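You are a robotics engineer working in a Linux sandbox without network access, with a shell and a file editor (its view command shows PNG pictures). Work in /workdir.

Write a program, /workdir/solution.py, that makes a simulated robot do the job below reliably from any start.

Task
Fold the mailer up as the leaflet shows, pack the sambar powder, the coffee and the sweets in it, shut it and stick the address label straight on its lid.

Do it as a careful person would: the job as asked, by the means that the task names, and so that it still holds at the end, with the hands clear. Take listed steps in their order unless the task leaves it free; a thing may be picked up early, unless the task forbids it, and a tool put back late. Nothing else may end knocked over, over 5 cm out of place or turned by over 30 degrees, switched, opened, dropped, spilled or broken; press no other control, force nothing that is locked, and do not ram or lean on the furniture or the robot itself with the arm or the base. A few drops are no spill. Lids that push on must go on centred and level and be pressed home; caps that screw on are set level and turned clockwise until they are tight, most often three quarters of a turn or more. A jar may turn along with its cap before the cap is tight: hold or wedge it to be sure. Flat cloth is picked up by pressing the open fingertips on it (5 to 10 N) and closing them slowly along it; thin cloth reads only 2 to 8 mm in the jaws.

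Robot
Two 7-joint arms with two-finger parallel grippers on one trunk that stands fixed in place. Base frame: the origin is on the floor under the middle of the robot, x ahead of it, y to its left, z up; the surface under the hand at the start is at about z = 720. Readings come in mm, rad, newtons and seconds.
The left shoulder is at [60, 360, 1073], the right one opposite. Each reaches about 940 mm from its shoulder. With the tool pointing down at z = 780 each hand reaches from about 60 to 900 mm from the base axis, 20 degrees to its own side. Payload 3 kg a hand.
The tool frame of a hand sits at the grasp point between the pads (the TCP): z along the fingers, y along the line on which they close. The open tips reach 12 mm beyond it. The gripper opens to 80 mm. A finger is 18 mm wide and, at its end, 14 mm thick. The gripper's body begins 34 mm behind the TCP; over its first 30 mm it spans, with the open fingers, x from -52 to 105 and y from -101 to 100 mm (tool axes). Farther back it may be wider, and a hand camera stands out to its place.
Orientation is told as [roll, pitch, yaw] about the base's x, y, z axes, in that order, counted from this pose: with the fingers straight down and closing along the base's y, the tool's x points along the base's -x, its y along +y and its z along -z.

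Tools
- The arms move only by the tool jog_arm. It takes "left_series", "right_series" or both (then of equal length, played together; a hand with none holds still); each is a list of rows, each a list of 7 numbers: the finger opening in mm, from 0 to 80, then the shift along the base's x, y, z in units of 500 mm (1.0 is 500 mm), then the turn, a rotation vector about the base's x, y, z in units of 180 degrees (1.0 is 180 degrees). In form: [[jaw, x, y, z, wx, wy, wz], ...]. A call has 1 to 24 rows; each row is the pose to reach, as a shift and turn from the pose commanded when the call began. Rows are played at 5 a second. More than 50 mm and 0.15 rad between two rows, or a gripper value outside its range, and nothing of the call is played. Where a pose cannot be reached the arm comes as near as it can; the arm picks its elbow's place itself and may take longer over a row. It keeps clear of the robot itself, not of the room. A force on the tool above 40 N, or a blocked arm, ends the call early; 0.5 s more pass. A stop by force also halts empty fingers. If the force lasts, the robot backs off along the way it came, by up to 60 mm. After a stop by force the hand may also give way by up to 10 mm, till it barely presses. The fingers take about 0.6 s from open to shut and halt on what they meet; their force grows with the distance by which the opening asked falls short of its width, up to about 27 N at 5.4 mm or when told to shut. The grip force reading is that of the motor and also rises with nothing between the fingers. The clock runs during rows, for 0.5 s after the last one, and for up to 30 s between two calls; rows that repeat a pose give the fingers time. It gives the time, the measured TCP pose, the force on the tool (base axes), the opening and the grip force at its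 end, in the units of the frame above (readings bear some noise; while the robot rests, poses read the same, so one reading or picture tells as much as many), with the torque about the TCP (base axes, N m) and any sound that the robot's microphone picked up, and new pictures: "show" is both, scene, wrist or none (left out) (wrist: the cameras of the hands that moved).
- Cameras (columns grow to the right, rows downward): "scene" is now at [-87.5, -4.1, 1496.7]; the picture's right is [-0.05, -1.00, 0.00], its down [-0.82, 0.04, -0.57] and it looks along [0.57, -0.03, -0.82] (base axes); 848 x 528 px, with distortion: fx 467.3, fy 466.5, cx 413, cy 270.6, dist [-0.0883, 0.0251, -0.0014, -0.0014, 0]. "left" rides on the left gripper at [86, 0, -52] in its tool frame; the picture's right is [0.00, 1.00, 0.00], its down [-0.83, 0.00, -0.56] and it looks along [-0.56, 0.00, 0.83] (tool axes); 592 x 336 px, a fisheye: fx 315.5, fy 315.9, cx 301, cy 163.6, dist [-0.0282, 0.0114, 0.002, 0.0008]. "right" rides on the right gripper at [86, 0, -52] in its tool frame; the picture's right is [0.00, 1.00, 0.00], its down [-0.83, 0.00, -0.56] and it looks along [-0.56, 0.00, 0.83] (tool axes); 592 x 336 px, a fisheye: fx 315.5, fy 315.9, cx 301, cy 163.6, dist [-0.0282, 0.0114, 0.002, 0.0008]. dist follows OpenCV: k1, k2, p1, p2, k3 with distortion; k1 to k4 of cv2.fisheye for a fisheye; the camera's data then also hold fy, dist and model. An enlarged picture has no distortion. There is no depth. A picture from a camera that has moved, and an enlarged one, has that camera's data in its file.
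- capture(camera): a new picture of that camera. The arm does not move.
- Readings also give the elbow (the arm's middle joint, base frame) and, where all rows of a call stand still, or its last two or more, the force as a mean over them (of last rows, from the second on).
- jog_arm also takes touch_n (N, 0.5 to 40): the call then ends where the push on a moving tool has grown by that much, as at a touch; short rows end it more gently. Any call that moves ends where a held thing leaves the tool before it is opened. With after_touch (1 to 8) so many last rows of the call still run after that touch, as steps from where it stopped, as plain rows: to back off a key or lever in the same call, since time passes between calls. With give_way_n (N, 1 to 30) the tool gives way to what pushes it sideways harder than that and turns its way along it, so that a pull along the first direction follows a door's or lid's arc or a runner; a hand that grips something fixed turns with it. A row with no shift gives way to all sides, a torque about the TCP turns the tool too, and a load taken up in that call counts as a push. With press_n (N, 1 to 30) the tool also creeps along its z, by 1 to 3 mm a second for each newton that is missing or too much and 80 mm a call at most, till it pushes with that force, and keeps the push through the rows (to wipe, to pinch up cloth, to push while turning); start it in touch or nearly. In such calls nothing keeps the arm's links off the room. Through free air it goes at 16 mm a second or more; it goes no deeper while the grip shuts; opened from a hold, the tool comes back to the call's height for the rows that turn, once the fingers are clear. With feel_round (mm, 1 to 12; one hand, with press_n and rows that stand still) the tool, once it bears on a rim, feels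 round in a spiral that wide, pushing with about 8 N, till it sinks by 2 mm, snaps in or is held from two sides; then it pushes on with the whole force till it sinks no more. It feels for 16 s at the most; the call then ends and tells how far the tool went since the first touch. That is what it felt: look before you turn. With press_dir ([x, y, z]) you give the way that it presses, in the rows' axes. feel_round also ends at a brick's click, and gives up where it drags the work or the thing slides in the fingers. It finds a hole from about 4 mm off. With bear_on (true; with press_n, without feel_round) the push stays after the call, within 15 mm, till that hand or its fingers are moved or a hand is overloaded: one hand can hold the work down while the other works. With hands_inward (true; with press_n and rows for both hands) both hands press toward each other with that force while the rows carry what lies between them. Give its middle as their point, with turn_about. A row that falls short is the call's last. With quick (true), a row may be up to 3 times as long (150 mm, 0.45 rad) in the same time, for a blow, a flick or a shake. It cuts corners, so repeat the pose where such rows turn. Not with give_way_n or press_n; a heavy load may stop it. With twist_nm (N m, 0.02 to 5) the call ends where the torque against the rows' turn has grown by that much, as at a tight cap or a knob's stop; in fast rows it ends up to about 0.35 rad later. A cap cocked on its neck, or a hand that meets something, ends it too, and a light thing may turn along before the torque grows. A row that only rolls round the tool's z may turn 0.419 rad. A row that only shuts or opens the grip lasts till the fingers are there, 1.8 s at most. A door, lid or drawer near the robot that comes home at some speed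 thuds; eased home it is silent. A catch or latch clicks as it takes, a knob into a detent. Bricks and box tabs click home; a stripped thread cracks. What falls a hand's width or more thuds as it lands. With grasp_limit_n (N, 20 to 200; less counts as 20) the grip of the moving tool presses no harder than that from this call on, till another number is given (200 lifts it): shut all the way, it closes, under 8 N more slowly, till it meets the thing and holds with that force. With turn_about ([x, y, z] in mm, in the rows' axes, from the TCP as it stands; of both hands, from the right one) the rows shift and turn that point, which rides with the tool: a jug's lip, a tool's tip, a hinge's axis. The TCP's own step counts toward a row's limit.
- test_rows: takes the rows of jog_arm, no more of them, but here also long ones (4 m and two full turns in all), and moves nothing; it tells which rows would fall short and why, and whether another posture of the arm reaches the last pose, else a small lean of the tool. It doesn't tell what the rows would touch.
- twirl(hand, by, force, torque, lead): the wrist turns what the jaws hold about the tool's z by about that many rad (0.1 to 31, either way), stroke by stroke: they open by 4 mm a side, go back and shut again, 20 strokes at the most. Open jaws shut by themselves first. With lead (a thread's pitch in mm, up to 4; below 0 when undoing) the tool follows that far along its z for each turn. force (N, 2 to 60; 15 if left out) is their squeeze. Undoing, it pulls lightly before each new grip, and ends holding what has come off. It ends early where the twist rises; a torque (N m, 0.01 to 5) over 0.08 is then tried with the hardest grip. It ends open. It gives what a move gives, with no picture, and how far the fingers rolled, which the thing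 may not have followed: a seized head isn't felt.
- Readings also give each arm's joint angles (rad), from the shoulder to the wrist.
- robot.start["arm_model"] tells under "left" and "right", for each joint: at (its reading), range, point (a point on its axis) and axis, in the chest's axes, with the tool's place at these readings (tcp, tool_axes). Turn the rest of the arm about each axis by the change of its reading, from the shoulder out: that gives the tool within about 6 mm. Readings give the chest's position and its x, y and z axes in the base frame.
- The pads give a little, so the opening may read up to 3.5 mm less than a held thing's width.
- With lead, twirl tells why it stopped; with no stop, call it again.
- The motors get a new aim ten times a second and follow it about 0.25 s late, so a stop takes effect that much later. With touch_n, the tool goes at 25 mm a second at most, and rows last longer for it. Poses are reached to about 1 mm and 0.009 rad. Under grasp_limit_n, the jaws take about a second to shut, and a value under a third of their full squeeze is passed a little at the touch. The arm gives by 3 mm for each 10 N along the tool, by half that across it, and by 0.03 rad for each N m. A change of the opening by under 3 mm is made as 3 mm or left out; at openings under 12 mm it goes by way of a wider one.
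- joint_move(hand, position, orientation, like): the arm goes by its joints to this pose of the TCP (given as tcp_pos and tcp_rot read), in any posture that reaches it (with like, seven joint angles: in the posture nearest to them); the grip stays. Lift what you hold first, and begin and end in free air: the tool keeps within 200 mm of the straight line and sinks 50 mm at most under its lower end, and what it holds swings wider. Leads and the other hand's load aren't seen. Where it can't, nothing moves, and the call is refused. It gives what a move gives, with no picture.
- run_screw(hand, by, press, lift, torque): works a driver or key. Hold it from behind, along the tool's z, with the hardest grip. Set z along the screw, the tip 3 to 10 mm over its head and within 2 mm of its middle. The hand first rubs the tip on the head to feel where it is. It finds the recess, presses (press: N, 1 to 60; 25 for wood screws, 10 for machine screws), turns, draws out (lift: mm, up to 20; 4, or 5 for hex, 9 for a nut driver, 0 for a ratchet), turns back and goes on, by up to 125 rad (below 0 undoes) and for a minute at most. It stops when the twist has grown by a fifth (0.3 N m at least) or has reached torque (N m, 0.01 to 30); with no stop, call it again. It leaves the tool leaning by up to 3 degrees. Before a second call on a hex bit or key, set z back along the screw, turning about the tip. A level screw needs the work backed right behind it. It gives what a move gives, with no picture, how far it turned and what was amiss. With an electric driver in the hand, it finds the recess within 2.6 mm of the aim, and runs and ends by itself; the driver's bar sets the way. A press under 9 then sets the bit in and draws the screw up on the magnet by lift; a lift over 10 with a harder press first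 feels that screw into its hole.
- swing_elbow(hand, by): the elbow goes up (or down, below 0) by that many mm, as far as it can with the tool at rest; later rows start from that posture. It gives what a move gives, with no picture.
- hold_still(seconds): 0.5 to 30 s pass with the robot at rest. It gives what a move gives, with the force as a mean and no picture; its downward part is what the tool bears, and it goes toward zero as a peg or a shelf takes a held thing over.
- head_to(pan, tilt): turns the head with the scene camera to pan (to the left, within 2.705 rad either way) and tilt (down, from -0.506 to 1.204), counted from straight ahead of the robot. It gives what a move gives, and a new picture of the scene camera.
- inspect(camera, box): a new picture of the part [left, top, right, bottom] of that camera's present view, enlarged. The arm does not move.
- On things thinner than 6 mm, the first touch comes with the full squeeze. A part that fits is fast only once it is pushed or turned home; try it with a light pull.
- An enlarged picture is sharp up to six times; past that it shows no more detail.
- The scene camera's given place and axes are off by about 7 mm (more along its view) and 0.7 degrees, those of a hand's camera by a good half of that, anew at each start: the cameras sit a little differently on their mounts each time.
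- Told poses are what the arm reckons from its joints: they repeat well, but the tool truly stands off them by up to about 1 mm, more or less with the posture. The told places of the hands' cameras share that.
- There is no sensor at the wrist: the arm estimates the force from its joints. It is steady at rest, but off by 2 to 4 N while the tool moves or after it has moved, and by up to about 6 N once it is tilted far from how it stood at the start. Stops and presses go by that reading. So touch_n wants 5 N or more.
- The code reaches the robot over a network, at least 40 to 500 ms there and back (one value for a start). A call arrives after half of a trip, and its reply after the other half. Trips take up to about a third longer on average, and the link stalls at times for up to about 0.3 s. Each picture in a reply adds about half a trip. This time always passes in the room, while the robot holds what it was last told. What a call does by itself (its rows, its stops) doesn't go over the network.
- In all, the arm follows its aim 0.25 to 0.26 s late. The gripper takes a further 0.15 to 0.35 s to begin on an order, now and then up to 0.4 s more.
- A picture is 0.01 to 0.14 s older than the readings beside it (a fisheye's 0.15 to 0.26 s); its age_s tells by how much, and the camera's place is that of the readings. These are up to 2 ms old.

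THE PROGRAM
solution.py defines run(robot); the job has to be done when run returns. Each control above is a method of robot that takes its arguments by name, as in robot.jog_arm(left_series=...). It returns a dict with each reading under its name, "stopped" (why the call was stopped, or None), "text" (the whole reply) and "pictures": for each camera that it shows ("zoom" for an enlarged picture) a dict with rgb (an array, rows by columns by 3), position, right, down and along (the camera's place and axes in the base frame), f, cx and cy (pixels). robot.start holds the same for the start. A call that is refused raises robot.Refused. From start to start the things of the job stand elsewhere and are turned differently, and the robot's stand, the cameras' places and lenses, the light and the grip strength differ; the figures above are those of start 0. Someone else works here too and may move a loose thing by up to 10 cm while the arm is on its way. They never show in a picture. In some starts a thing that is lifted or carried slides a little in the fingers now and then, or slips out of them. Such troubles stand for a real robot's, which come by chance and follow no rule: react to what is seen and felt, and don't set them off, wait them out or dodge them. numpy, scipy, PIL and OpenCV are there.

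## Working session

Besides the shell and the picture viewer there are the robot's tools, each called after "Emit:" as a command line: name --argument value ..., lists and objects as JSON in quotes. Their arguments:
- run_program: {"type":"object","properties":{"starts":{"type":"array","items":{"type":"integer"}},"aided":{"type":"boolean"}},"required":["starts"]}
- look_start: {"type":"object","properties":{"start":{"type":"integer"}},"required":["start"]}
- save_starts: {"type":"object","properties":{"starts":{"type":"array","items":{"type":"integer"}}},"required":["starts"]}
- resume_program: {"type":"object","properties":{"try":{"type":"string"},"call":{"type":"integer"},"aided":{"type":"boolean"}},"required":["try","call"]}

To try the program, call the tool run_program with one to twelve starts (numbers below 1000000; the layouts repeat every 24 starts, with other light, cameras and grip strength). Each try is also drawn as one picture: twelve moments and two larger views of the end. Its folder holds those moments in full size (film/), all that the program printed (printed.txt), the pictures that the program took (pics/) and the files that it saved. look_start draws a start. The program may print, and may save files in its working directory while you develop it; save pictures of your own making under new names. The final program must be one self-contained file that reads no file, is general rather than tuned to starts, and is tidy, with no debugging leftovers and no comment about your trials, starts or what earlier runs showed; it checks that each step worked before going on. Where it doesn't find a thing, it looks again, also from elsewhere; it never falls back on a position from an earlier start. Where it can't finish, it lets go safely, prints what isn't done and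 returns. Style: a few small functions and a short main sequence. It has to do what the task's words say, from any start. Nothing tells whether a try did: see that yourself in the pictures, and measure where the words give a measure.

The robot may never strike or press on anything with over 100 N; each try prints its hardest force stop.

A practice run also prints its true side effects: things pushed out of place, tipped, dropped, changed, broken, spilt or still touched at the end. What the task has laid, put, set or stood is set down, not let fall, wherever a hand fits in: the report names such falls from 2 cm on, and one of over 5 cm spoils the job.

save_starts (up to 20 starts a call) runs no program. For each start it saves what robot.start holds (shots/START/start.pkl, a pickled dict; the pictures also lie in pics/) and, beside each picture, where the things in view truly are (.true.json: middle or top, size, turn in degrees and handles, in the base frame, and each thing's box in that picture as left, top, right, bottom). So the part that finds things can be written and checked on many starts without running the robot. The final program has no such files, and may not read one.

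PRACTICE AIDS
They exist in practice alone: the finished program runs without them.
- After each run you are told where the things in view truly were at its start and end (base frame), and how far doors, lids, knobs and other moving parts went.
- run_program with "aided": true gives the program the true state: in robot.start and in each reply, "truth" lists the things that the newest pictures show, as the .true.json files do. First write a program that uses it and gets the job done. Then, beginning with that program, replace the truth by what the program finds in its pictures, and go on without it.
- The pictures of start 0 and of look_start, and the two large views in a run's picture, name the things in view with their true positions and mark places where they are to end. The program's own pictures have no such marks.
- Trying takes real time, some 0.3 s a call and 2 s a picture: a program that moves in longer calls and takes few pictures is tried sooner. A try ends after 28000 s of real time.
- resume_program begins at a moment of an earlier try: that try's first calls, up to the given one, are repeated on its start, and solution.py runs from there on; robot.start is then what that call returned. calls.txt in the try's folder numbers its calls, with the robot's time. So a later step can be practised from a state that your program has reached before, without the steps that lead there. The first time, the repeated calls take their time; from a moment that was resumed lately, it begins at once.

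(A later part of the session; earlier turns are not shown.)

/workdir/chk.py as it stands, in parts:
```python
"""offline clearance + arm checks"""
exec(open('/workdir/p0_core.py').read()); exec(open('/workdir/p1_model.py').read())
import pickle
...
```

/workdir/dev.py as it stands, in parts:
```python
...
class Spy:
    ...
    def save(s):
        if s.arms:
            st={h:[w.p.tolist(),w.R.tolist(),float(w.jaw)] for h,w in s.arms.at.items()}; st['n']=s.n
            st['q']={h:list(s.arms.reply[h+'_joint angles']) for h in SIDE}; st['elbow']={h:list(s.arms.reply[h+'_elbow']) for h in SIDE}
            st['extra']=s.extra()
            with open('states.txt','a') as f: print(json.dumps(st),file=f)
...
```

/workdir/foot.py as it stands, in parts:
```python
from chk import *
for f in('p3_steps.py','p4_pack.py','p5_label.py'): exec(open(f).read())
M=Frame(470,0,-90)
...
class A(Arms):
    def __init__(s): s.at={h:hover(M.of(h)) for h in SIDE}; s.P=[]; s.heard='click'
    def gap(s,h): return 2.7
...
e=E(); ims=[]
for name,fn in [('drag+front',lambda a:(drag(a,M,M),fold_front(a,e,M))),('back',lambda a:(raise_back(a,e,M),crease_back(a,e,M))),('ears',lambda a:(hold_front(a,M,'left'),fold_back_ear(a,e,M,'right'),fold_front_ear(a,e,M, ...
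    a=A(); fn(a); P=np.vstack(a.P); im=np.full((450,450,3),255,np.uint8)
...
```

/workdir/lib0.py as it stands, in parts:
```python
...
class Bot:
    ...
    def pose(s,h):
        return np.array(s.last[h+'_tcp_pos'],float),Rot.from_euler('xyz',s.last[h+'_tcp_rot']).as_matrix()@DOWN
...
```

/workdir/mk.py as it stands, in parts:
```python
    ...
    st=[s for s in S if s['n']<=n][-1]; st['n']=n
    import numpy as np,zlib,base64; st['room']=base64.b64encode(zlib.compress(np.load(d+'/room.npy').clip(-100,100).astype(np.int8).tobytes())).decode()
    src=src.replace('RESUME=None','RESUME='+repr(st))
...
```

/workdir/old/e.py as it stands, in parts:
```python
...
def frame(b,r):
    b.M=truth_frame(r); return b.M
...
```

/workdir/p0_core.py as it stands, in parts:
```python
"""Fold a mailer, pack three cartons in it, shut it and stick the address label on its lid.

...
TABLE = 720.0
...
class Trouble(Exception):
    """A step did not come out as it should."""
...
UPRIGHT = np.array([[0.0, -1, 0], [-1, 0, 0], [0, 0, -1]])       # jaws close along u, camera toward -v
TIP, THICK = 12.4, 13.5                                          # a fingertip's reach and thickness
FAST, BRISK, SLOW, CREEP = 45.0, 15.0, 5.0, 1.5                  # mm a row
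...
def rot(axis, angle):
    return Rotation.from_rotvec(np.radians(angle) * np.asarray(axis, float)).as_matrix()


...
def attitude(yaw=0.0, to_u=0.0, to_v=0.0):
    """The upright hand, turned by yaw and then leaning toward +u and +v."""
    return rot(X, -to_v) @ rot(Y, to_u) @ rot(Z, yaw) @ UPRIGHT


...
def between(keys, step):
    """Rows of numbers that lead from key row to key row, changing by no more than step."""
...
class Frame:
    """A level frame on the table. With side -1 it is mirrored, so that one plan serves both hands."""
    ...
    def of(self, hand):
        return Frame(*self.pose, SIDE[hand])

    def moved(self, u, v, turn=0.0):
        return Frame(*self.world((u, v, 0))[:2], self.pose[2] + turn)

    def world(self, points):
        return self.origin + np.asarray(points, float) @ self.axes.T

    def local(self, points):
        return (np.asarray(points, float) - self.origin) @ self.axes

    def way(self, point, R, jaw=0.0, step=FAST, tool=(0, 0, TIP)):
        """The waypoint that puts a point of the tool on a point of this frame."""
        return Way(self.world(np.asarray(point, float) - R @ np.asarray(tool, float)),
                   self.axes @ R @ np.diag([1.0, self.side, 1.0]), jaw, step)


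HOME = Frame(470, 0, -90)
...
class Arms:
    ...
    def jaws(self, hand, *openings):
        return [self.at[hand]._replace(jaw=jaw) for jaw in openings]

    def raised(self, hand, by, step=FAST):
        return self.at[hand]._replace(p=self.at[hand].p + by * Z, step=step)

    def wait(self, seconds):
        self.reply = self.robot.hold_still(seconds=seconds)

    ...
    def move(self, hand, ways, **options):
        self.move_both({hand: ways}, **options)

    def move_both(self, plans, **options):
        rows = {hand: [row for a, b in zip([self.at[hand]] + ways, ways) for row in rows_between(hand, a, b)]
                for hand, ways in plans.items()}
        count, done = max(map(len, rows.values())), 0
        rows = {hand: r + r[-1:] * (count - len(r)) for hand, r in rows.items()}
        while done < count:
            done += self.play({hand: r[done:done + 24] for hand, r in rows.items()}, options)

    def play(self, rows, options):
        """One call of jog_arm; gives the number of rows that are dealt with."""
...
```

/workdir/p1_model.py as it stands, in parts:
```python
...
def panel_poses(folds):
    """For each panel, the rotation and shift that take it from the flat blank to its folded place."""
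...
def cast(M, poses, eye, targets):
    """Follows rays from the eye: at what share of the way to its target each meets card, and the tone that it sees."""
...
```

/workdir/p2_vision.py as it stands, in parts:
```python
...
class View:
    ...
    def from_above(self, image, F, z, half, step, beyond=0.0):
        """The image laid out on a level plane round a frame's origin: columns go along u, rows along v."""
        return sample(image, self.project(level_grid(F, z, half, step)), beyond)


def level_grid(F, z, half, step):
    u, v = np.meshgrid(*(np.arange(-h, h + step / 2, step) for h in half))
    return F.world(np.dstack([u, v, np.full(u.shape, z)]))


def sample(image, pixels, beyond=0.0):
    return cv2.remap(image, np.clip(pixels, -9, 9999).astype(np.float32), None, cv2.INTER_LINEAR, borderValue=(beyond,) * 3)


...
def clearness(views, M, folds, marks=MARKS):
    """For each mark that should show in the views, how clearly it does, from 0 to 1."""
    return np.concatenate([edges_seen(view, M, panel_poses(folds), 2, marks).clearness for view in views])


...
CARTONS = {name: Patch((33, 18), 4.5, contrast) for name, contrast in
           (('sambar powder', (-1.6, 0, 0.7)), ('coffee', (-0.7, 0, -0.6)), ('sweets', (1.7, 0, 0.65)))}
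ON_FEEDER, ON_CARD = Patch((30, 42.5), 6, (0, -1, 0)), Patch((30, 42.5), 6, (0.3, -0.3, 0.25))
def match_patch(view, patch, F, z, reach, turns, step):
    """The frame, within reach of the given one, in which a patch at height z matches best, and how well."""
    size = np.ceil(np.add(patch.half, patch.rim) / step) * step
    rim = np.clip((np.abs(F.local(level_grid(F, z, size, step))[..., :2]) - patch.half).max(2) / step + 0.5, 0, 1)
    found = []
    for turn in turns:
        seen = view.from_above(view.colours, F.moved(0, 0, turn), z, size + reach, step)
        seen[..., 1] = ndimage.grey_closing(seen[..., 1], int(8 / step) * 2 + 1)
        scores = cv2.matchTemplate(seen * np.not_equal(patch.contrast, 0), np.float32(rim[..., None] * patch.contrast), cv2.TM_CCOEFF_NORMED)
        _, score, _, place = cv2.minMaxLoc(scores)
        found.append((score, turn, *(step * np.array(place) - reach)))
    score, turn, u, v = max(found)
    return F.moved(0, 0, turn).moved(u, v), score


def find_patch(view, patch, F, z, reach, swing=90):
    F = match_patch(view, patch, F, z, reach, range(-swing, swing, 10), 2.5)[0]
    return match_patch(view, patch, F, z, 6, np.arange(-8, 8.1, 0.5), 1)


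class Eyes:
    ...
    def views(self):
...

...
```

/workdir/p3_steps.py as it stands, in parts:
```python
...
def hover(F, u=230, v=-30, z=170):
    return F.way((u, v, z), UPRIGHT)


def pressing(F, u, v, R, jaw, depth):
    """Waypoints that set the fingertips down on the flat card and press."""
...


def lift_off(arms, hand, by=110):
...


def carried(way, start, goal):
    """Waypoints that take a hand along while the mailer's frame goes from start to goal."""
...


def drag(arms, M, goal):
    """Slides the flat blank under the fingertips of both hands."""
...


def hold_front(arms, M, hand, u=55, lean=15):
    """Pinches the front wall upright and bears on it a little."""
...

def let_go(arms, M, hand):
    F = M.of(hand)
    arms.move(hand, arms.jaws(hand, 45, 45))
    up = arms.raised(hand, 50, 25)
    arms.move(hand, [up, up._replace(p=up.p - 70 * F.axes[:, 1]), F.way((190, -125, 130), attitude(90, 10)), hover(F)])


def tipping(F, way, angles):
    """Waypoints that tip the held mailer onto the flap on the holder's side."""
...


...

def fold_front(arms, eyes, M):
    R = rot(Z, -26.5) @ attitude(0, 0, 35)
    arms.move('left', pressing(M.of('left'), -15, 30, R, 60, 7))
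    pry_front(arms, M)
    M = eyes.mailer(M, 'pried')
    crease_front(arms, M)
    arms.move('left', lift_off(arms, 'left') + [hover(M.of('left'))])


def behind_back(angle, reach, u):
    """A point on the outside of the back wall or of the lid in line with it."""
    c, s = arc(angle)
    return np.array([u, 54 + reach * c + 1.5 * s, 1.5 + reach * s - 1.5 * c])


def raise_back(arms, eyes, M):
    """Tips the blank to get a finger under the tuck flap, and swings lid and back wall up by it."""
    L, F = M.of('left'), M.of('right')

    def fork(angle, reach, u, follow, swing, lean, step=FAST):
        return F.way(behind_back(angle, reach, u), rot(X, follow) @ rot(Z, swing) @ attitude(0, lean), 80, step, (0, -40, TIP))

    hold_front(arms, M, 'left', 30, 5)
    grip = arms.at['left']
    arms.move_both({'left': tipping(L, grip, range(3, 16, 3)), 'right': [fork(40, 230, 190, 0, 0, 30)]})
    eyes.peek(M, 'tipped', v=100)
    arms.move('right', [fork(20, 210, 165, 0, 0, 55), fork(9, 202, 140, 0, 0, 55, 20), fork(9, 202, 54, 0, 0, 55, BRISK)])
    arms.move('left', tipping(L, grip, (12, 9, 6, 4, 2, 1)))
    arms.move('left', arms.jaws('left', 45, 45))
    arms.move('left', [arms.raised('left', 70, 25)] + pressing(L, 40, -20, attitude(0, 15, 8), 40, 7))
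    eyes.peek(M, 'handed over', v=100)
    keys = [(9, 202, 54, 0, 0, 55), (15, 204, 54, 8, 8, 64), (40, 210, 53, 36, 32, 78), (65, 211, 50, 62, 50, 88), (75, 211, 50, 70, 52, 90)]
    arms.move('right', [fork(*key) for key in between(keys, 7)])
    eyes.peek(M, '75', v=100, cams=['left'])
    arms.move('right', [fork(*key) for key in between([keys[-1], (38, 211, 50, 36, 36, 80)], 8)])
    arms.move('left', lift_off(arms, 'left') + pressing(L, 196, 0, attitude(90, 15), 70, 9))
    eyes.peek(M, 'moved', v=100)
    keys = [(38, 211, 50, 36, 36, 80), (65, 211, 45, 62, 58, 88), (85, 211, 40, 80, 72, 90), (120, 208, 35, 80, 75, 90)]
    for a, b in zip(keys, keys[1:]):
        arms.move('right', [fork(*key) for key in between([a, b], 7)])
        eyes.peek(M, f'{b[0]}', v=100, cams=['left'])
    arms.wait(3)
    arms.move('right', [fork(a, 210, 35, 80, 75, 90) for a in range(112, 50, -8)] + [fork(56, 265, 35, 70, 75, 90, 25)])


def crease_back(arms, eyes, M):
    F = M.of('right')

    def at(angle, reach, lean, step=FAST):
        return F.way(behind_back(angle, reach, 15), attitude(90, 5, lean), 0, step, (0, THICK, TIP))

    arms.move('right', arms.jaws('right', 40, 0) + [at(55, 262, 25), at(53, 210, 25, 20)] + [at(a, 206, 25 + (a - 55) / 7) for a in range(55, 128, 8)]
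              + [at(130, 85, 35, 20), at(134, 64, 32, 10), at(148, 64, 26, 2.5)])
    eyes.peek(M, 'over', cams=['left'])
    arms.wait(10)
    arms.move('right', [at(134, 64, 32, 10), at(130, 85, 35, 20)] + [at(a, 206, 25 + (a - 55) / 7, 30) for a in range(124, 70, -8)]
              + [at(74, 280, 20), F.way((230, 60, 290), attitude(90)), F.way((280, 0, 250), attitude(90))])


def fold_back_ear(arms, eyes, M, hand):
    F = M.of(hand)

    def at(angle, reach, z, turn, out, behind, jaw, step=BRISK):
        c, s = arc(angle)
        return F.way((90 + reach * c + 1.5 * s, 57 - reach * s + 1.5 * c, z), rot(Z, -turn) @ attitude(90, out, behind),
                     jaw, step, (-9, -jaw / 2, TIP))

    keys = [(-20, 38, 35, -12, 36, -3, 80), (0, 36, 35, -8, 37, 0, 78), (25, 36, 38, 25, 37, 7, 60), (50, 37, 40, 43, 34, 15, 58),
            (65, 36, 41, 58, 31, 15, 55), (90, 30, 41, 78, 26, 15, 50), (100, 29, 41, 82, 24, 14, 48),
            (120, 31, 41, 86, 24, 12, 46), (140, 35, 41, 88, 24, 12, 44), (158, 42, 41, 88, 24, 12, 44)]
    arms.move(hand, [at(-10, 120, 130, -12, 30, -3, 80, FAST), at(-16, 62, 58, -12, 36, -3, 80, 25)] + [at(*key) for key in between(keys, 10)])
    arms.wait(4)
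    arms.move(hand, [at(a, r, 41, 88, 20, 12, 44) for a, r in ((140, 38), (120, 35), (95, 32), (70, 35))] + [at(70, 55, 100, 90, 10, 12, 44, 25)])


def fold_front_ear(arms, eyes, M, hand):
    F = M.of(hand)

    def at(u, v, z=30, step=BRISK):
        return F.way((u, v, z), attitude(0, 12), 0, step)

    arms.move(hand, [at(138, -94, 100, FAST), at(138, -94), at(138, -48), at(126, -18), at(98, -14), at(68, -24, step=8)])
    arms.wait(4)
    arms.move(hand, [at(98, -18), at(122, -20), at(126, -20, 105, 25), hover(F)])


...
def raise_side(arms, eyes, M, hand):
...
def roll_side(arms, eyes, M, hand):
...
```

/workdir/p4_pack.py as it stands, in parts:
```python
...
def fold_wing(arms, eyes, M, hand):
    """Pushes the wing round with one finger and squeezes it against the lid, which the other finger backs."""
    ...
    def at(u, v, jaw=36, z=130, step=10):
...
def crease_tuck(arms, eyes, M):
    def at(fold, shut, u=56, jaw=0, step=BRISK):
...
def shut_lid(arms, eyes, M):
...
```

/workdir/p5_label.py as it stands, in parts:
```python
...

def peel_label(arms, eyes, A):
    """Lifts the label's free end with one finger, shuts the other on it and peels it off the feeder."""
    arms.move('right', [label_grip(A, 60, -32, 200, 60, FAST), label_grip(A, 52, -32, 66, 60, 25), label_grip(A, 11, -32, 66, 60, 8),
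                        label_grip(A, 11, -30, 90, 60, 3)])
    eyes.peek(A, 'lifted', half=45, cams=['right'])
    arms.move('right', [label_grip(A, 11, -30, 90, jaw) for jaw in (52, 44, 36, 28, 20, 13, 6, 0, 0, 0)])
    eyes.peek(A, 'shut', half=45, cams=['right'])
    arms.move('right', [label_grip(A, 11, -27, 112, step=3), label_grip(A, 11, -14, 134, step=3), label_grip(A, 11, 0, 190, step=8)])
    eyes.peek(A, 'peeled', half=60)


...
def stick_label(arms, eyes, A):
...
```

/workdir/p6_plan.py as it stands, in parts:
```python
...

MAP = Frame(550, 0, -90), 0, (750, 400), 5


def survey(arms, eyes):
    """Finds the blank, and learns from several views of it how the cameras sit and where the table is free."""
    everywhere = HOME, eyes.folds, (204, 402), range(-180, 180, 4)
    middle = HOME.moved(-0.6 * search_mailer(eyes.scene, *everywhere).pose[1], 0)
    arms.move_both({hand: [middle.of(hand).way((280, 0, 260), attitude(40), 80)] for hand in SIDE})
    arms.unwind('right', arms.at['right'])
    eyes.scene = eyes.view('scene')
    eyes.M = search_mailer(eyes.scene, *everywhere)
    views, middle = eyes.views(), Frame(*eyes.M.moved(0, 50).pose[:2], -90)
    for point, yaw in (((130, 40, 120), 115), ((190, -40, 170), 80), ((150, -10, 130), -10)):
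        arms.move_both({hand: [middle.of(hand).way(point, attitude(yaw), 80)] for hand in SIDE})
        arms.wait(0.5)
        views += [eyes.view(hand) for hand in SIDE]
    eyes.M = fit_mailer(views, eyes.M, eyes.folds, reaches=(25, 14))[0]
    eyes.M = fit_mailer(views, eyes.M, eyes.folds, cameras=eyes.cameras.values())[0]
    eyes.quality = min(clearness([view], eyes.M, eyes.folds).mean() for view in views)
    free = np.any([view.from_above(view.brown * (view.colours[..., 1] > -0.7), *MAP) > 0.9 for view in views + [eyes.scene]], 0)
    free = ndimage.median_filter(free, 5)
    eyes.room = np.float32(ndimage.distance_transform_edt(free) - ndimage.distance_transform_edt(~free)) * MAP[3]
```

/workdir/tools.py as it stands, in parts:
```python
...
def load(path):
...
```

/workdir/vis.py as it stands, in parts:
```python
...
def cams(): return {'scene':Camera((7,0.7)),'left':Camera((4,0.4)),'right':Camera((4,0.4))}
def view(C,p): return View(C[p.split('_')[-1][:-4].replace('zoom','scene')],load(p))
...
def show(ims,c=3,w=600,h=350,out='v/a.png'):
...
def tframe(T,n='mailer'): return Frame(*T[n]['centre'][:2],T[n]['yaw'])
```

```bash
cd /workdir; ./lg 069 | paste - - | cut -c7-; cat >> vis.py <<'E'
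def state(run):
    x=[json.loads(l) for l in open(run+'/states.txt')][-1]['extra']; C=cams()
    for k,(e,w) in x['cams'].items(): C[k].error=np.array(e); C[k].wood=np.float32(w)
    return C,x
def alltruth(run): return {x['name']:x for l in open(run+'/truth.txt') for x in json.loads(l)['truth']}
E
cat > q7.py <<'E'
from vis import *
ims=[]
for run in sorted(glob.glob('runs/069*')):
    C,x=state(run); T=alltruth(run); v=view(C,sorted(glob.glob(run+'/pics/*scene.png'))[-1]); o=run[-2:]; t=time.time()
    for name,p,z,F,sw in [(n,p,27,HOME.moved(-350,0),90) for n,p in CARTONS.items()]+[('address label',ON_FEEDER,75,HOME.moved(300,-30),80)]:
        G,sc=find_patch(v,p,F,z,np.array((350,230)),sw); d=G.pose-tframe(T,name).pose
        o+=f' | {sc:.2f} {d[0]:.0f} {d[1]:.0f} {(d[2]+90)%180-90:.0f}'
    print(o,f'{time.time()-t:.1f}s')
    r=np.load(run+'/room.npy'); ims.append(np.repeat(np.uint8(np.where(r>0,np.clip(150+r,0,255),40))[::-1,:,None],3,2))
show(ims,4,420,225)
E
python3 q7.py 2>&1 | tail -12
```

```text
_start24	[20] survey t=21 Q0.88 M(494 -84 -129)
_start25	[20] survey t=22 Q0.90 M(436 -113 -79)
_start26	[20] survey t=22 Q0.85 M(482 63 -83)
_start27	[20] survey t=21 Q0.84 M(375 193 -89)
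_start28	[20] survey t=25 Q0.77 M(425 -131 -53)
_start29	[20] survey t=22 Q0.81 M(489 -22 -83)
_start30	[20] survey t=22 Q0.75 M(501 95 -117)
_start31	[20] survey t=21 Q0.91 M(389 -28 -115)
_start32	[20] survey t=26 Q0.85 M(456 125 -134)
_start33	[20] survey t=22 Q0.72 M(429 29 -124)
_start34	[20] survey t=24 Q0.82 M(479 59 -159)
_start35	[20] survey t=23 Q0.85 M(465 82 -70)
24 | 0.82 3 1 0 | 0.75 2 -0 0 | 0.93 3 1 0 | 0.92 2 1 0 1.6s
25 | 0.80 3 1 1 | 0.66 -72 -159 76 | 0.88 3 1 0 | 0.92 3 2 -0 1.6s
26 | 0.87 2 1 0 | 0.78 1 -1 -0 | 0.92 3 2 0 | 0.92 2 2 0 1.6s
27 | 0.81 1 1 -0 | 0.65 -0 0 0 | 0.72 0 1 -14 | 0.91 2 2 0 1.6s
28 | 0.81 2 1 0 | 0.72 2 1 0 | 0.91 3 1 0 | 0.92 2 2 0 1.6s
29 | 0.86 1 2 0 | 0.75 1 2 0 | 0.91 2 1 0 | 0.95 1 1 -0 1.6s
30 | 0.79 3 1 0 | 0.63 1 -0 -1 | 0.80 2 1 -5 | 0.92 1 3 0 1.6s
31 | 0.82 0 1 0 | 0.77 -1 -0 0 | 0.92 0 1 0 | 0.91 1 2 0 1.6s
32 | 0.70 -15 -253 -25 | 0.66 -1 2 -0 | 0.88 2 2 0 | 0.92 2 2 0 1.6s
33 | 0.84 0 0 0 | 0.75 -1 -1 1 | 0.88 1 0 0 | 0.93 0 1 0 1.5s
34 | 0.84 0 -0 0 | 0.77 -0 0 0 | 0.93 0 1 0 | 0.93 2 2 0 1.6s
35 | 0.76 1 1 0 | 0.68 -1 -1 -0 | 0.90 1 1 0 | 0.91 1 3 0 1.6s
```

View /workdir/v/a.png

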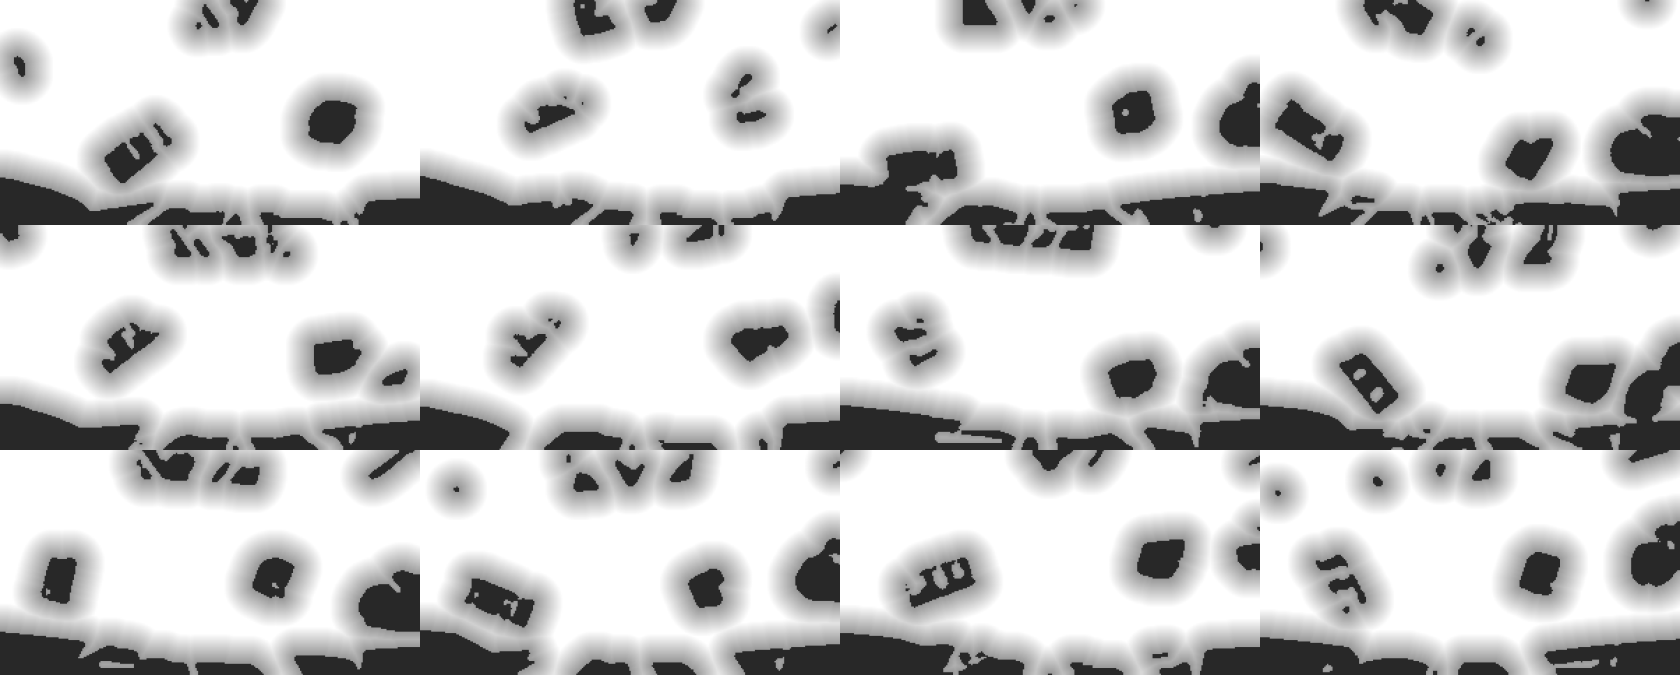

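```bash
cd /workdir && python3 - <<'E'
s=open('p2_vision.py').read()
s=s.replace("""        scores = cv2.matchTemplate(seen * np.not_equal(patch.contrast, 0), np.float32(rim[..., None] * patch.contrast), cv2.TM_CCOEFF_NORMED)
        _, score, _, place = cv2.minMaxLoc(scores)
""","""        likeness, strength = (cv2.matchTemplate(seen * np.not_equal(patch.contrast, 0), pattern, method)
                              for method in (cv2.TM_CCOEFF_NORMED, cv2.TM_CCOEFF))
        _, score, _, place = cv2.minMaxLoc(likeness * np.clip(2 * strength / np.sum(pattern ** 2), 0, 1))
""").replace("""0.5, 0, 1)
    found = []""","""0.5, 0, 1)
    pattern, found = np.float32((rim - rim.mean())[..., None] * patch.contrast), []""")
open('p2_vision.py','w').write(s)
s=open('p6_plan.py').read()
s=s[:s.index("    free = np.any")]+'''    eyes.room = room_on_table(views + [eyes.scene], eyes.M)


def room_on_table(views, M):
    """A map of how far each spot is from anything but bare table and the blank."""
    spots = level_grid(*MAP)
    free = np.isfinite(cast(M, panel_poses({}), views[0].eye, spots)[0])
    for view in views:
        wood = np.float32((np.abs(view.colours) < (0.35, 0.7, 0.22)).all(2))
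        steep = np.linalg.norm(spots - view.eye, axis=2) < 2 * (view.eye[2] - TABLE)
        free |= (view.from_above(wood, *MAP) > 0.9) & steep
    free = ndimage.median_filter(free, 5)
    return np.float32(ndimage.distance_transform_edt(free) - ndimage.distance_transform_edt(~free)) * MAP[3]


def crowding(room, poses, areas, margin):
    """For each pose of the mailer, by how much things reach into the margin round some rectangles of its frame."""
    spots = np.concatenate([(np.arange(u0, u1 + 1, 20)[:, None] + 1j * np.arange(v0, v1 + 1, 20)).ravel() for u0, u1, v0, v1 in areas])
    spots = (poses[:, :2] @ [1, 1j])[:, None] + spots * np.exp(1j * np.radians(poses[:, 2:]))
    cells = (MAP[0].local(np.dstack([spots.real, spots.imag, spots.real]))[..., :2] + MAP[2]) / MAP[3]
    return np.linalg.norm(np.clip(margin - sample(room, cells), 0, None) * (spots.real > 310), axis=1)


def best_place(eyes, mailer, hands):
    """The pose near HOME that leaves room for the mailer and the hands, and that the mailer can be slid to."""
    now = eyes.M.pose
    poses = np.vstack([now, np.mgrid[410:521:10, -250:251:10, -115:-64:5].reshape(3, -1).T])
    cost = crowding(eyes.room, poses, mailer + hands, 25) + np.sum(((poses - HOME.pose) / (20, 50, 4)) ** 2, 1)
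    cost += sum(crowding(eyes.room, now + part * (poses - now), mailer, 10) for part in (0.2, 0.4, 0.6, 0.8)) / 2
    return Frame(*poses[np.argmin(cost + 3 * (poses != now).any(1))])
'''
s=s.replace("(750, 400), 5\n","""(750, 400), 5
BODY, LID = [(-140, 140, -80, 120)], [(-140, 140, 140, 200), (-80, 80, 210, 290)]      # rectangles: u from, to, v from, to
FLAP = {'left': [(-240, -140, -50, 50)], 'right': [(140, 240, -50, 50)]}
WORK = {'left': [(-280, -200, -60, 60)], 'right': [(160, 360, -120, 120)], 'back': [(100, 300, 210, 310), (0, 200, 330, 330)]}
""")
open('p6_plan.py','w').write(s)
E
cat > q7.py <<'E'
from vis import *
ims=[]
class E: pass
for run in sorted(glob.glob('runs/069*')):
    C,x=state(run); T=alltruth(run); V=[view(C,p) for p in sorted(glob.glob(run+'/pics/*.png'))[4:]]; v=V[0]; o=run[-2:]
    for name,p,z,F,sw in [(n,p,27,HOME.moved(-350,0),90) for n,p in CARTONS.items()]+[('address label',ON_FEEDER,75,HOME.moved(300,-30),80)]:
        G,sc=find_patch(v,p,F,z,np.array((350,230)),sw); d=G.pose-tframe(T,name).pose
        o+=f' {sc:.2f}/{np.hypot(*d[:2]):.0f}'
    e=E(); e.M=Frame(*x['M']); r=e.room=room_on_table(V,e.M); np.save(run+'/room.npy',r); t=time.time()
    im=cv2.resize(v.from_above(v.picture['rgb'],*MAP[:3],2.5),(602,322)); R=cv2.resize(r,(602,322)); im[R<0]=im[R<0]*.6+(0,0,100)
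    for a,b,col in((BODY+LID+FLAP['left']+FLAP['right'],WORK['back'],(255,255,0)),(BODY+FLAP['left']+FLAP['right'],WORK['left'],(0,255,0)),(BODY+FLAP['right'],WORK['right'],(255,0,255))):
        e.M=best_place(e,a,b); o+=f' | {e.M.pose.round()} {crowding(r,e.M.pose[None],a+b,10)[0]:.0f}'
        for u0,u1,v0,v1 in a+b: cv2.polylines(im,[np.int32((MAP[0].local(e.M.world([(u0,v0,0),(u1,v0,0),(u1,v1,0),(u0,v1,0)]))[:,:2]+MAP[2])/2.5)],True,col)
    print(o,f'{time.time()-t:.1f}s'); ims.append(im[::-1])
show(ims,3,602,322)
E
python3 q7.py 2>&1 | tail -12
```

```text
24 0.82/3 0.75/2 0.93/4 0.92/2 | [ 520.  -90. -105.] 0 | [ 520.  -90. -110.] 0 | [ 410.  -30. -110.] 10 1.5s
25 0.74/1 0.45/100 0.88/3 0.92/3 | [460. -50. -90.] 0 | [460. -60. -85.] 0 | [430.   0. -80.] 0 1.4s
26 0.87/2 0.78/1 0.92/4 0.92/3 | [470.  40. -90.] 0 | [490.  40. -95.] 0 | [480. 160. -85.] 0 1.4s
27 0.81/2 0.63/1 0.71/1 0.91/3 | [440. 140. -95.] 0 | [470. 120. -90.] 0 | [520. 130. -75.] 0 1.4s
28 0.81/2 0.70/1 0.91/3 0.92/3 | [450. -50. -90.] 0 | [460. -90. -85.] 0 | [420.  10. -85.] 0 1.3s
29 0.86/2 0.75/2 0.91/3 0.95/2 | [470.   0. -90.] 0 | [470. -30. -90.] 0 | [480.  40. -90.] 0 1.5s
30 0.79/2 0.54/1 0.77/1 0.92/3 | [470.  60. -90.] 0 | [470.  60. -90.] 0 | [470. 180. -90.] 0 1.5s
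31 0.82/1 0.77/1 0.92/1 0.91/3 | [440. -40. -90.] 0 | [470. -30. -90.] 0 | [470.  50. -90.] 0 1.5s
32 0.69/1 0.65/1 0.88/3 0.92/3 | [470. 120. -90.] 0 | [470. 120. -90.] 0 | [470. 240. -90.] 0 1.4s
33 0.84/0 0.75/2 0.88/2 0.93/1 | [460.  60. -95.] 0 | [490.  60. -95.] 0 | [520. 180. -95.] 0 1.5s
34 0.84/0 0.77/0 0.93/1 0.93/3 | [500. -20. -90.] 0 | [450. -60. -90.] 0 | [480.  80. -90.] 0 1.5s
35 0.75/1 0.61/2 0.90/1 0.91/3 | [480.  90. -95.] 0 | [ 520.   80. -100.] 0 | [520. 200. -95.] 0 1.4s
```

View /workdir/v/a.png

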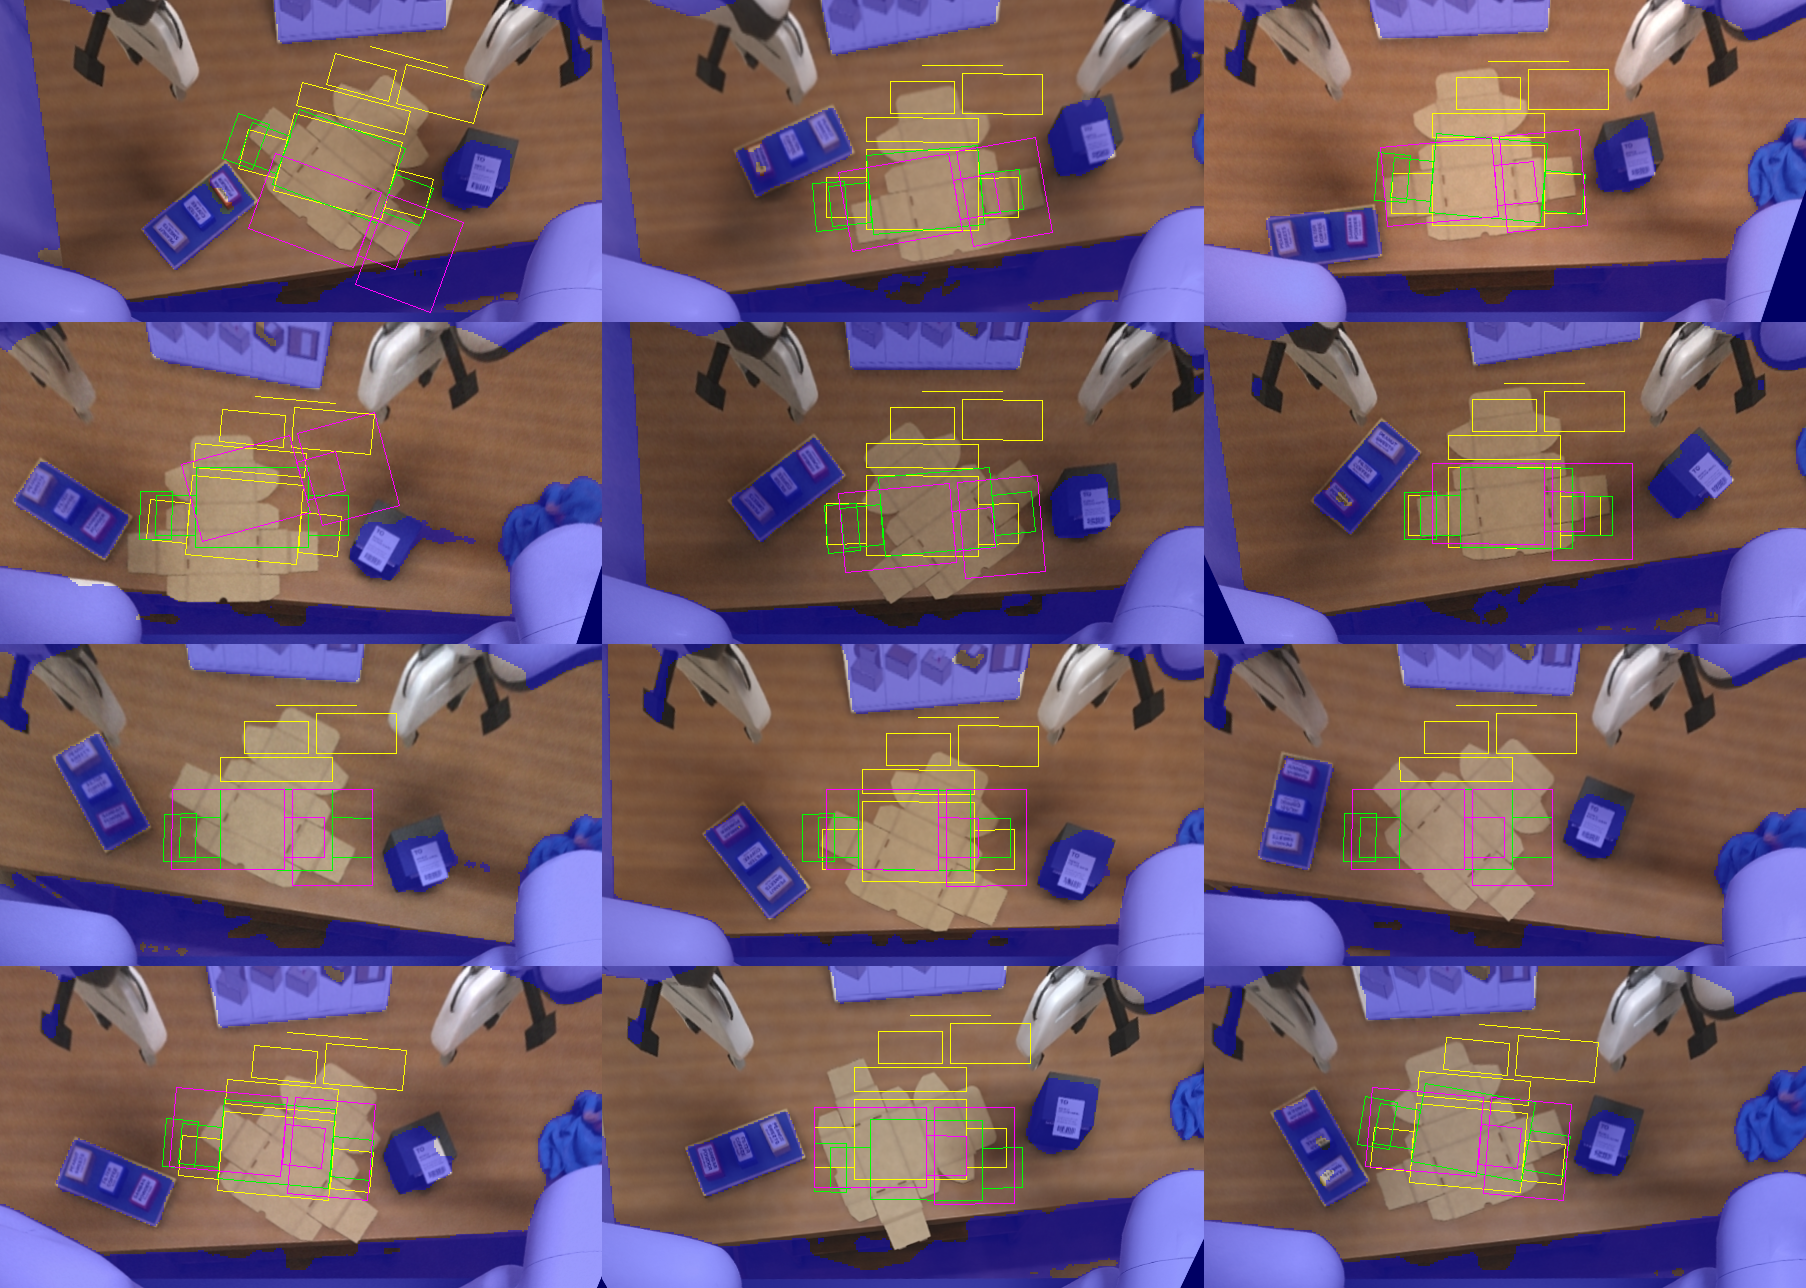

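```bash
cd /workdir && mkdir -p old/s5 && cp p3_steps.py p4_pack.py p5_label.py old/s5/ && python3 - <<'E'
import re
for f in('p3_steps.py','p4_pack.py','p5_label.py'):
    s=open(f).read()
    s=re.sub(r'(?m)^ +eyes\.peek\(.*\n','',s).replace('(arms, eyes, ','(arms, ')
    if f=='p3_steps.py':
        a=s.index('def fold_front(arms'); b=s.index('def behind_back'); s=s[:a]+s[b:]
        s=s.replace("    return F.way((u, v, z), UPRIGHT)\n","    return F.way((u, v, z), attitude(0, 22))\n")
        s=s.replace("def fold_back_ear","def push_back_ear").replace("def fold_front_ear","def push_front_ear")
        s=s.replace("[at(70, 55, 100, 90, 10, 12, 44, 25)])","[at(70, 55, 100, 90, 10, 12, 44, 25), hover(F)])")
        a=s.index('def raise_back'); b=s.index('def crease_back')
        s=s[:a]+'''def fork(M, angle, reach, u, follow, swing, lean, step=FAST):
    """The open right hand round the side of the tuck flap, one finger behind it."""
    return M.way(behind_back(angle, reach, u), rot(X, follow) @ rot(Z, swing) @ attitude(0, lean), 80, step, (0, -40, TIP))


def lift_back(arms, M):
    """Tips the held blank to get a finger under the tuck flap, and lifts lid and back wall off the table by it."""
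    L, grip = M.of('left'), arms.at['left']
    arms.move_both({'left': tipping(L, grip, range(3, 16, 3)), 'right': [fork(M, 40, 230, 190, 0, 0, 30)]})
    arms.move('right', [fork(M, 20, 210, 165, 0, 0, 55), fork(M, 9, 202, 140, 0, 0, 55, 20), fork(M, 9, 202, 54, 0, 0, 55, BRISK)])
    arms.move('left', tipping(L, grip, (12, 9, 6, 4, 2, 1)))
    arms.move('left', arms.jaws('left', 45, 45))
    arms.move('left', [arms.raised('left', 70, 25)] + pressing(L, 40, -20, attitude(0, 15, 8), 40, 7))
    keys = [(9, 202, 54, 0, 0, 55), (15, 204, 54, 8, 8, 64), (40, 210, 53, 36, 32, 78), (65, 211, 50, 62, 50, 88), (75, 211, 50, 70, 52, 90)]
    arms.move('right', [fork(M, *key) for key in between(keys, 7)])
    arms.wait(1)
    arms.move('right', [fork(M, *key) for key in between([keys[-1], (38, 211, 50, 36, 36, 80)], 8)])
    arms.move('left', lift_off(arms, 'left'))


def swing_back(arms, M):
    keys = [(38, 211, 50, 36, 36, 80), (65, 211, 45, 62, 58, 88), (85, 211, 40, 80, 72, 90), (120, 208, 35, 80, 75, 90)]
    arms.move('right', [fork(M, *key) for key in between(keys, 7)])
    arms.wait(3)
    arms.move('right', [fork(M, a, 210, 35, 80, 75, 90) for a in range(112, 50, -8)] + [fork(M, 56, 265, 35, 70, 75, 90, 25)])


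'''+s[b:]
        s=s.replace('''def let_go''','''def carry(arms, hand, M, goal):
    """Slides the mailer by its pinched front wall."""
    arms.move(hand, [arms.raised(hand, 3, CREEP)])
    arms.move(hand, carried(arms.at[hand], M, goal))
    arms.move(hand, [arms.raised(hand, -3, CREEP)])


def let_go''')
    open(f,'w').write(s)
s=open('p6_plan.py').read()
a=s.index('BODY, LID'); b=s.index('\n\ndef survey')
s=s[:a]+'''AREAS = {                                                        # rectangles in the mailer's frame: u from, to, v from, to
    'base': [(-90, 90, -60, 60)], 'left': [(-240, -100, -60, 60)], 'right': [(100, 240, -60, 60)],
    'flat': [(-140, 140, -100, 200), (-80, 80, 210, 290)],
    'at the back': [(100, 300, 210, 310), (0, 200, 330, 330)], 'at the left': [(-280, -200, -60, 60)],
    'at the right': [(160, 360, -120, 120)], 'all round': [(-220, 200, -100, 100)]}
'''+s[b:]
s=s.replace("for u0, u1, v0, v1 in areas])","\n                            for name in areas for u0, u1, v0, v1 in AREAS[name]])").replace("ravel() \n","ravel()\n")
s=s.replace("""    eyes.quality = min(clearness([view], eyes.M, eyes.folds).mean() for view in views)
""","""    if min(clearness([view], eyes.M, eyes.folds).mean() for view in views) < 0.45:
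        raise Trouble('the views of the blank do not agree')
""")
open('p6_plan.py','w').write(s)
s=open('p0_core.py').read()
s=s.replace("""        while done < count:
""","""        while done < count:
            if self.reply['left_elbow'][1] > max(470, self.at['left'].p[1]):
                self.reply = self.robot.swing_elbow(hand='left', by=60)
""")
open('p0_core.py','w').write(s)
s=open('foot.py').read()
s=s.replace("for f in('p3","for f in('p2_vision.py','p3")
a=s.index("for name,fn in"); b=s.index("    a=A()")
s=s[:a]+"for name,fn in [('drag',lambda a:drag(a,M,M)),('back',lambda a:(hold_front(a,M,'left',30,5),lift_back(a,M),a.move('left',pressing(M.of('left'),196,0,attitude(90,10),70,9)),swing_back(a,M),crease_back(a,M))),('ears',lambda a:(hold_front(a,M,'left'),push_back_ear(a,M,'right'),push_front_ear(a,M,'right'))),('side',lambda a:(hold_front(a,M,'left'),raise_side(a,M,'right'),roll_side(a,M,'right'))),('shut',lambda a:(fold_wing(a,M,'right'),crease_tuck(a,M),shut_lid(a,M))),('label',lambda a:stick_label(a,M.moved(20,0)))]:\n"+s[b:]
open('foot.py','w').write(s.replace("s.heard='click'","s.heard='click'; s.reply={'left_elbow':[0,0,0]}"))
E
python3 foot.py 2>&1 | tail -3
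```

```text
(no output)
```

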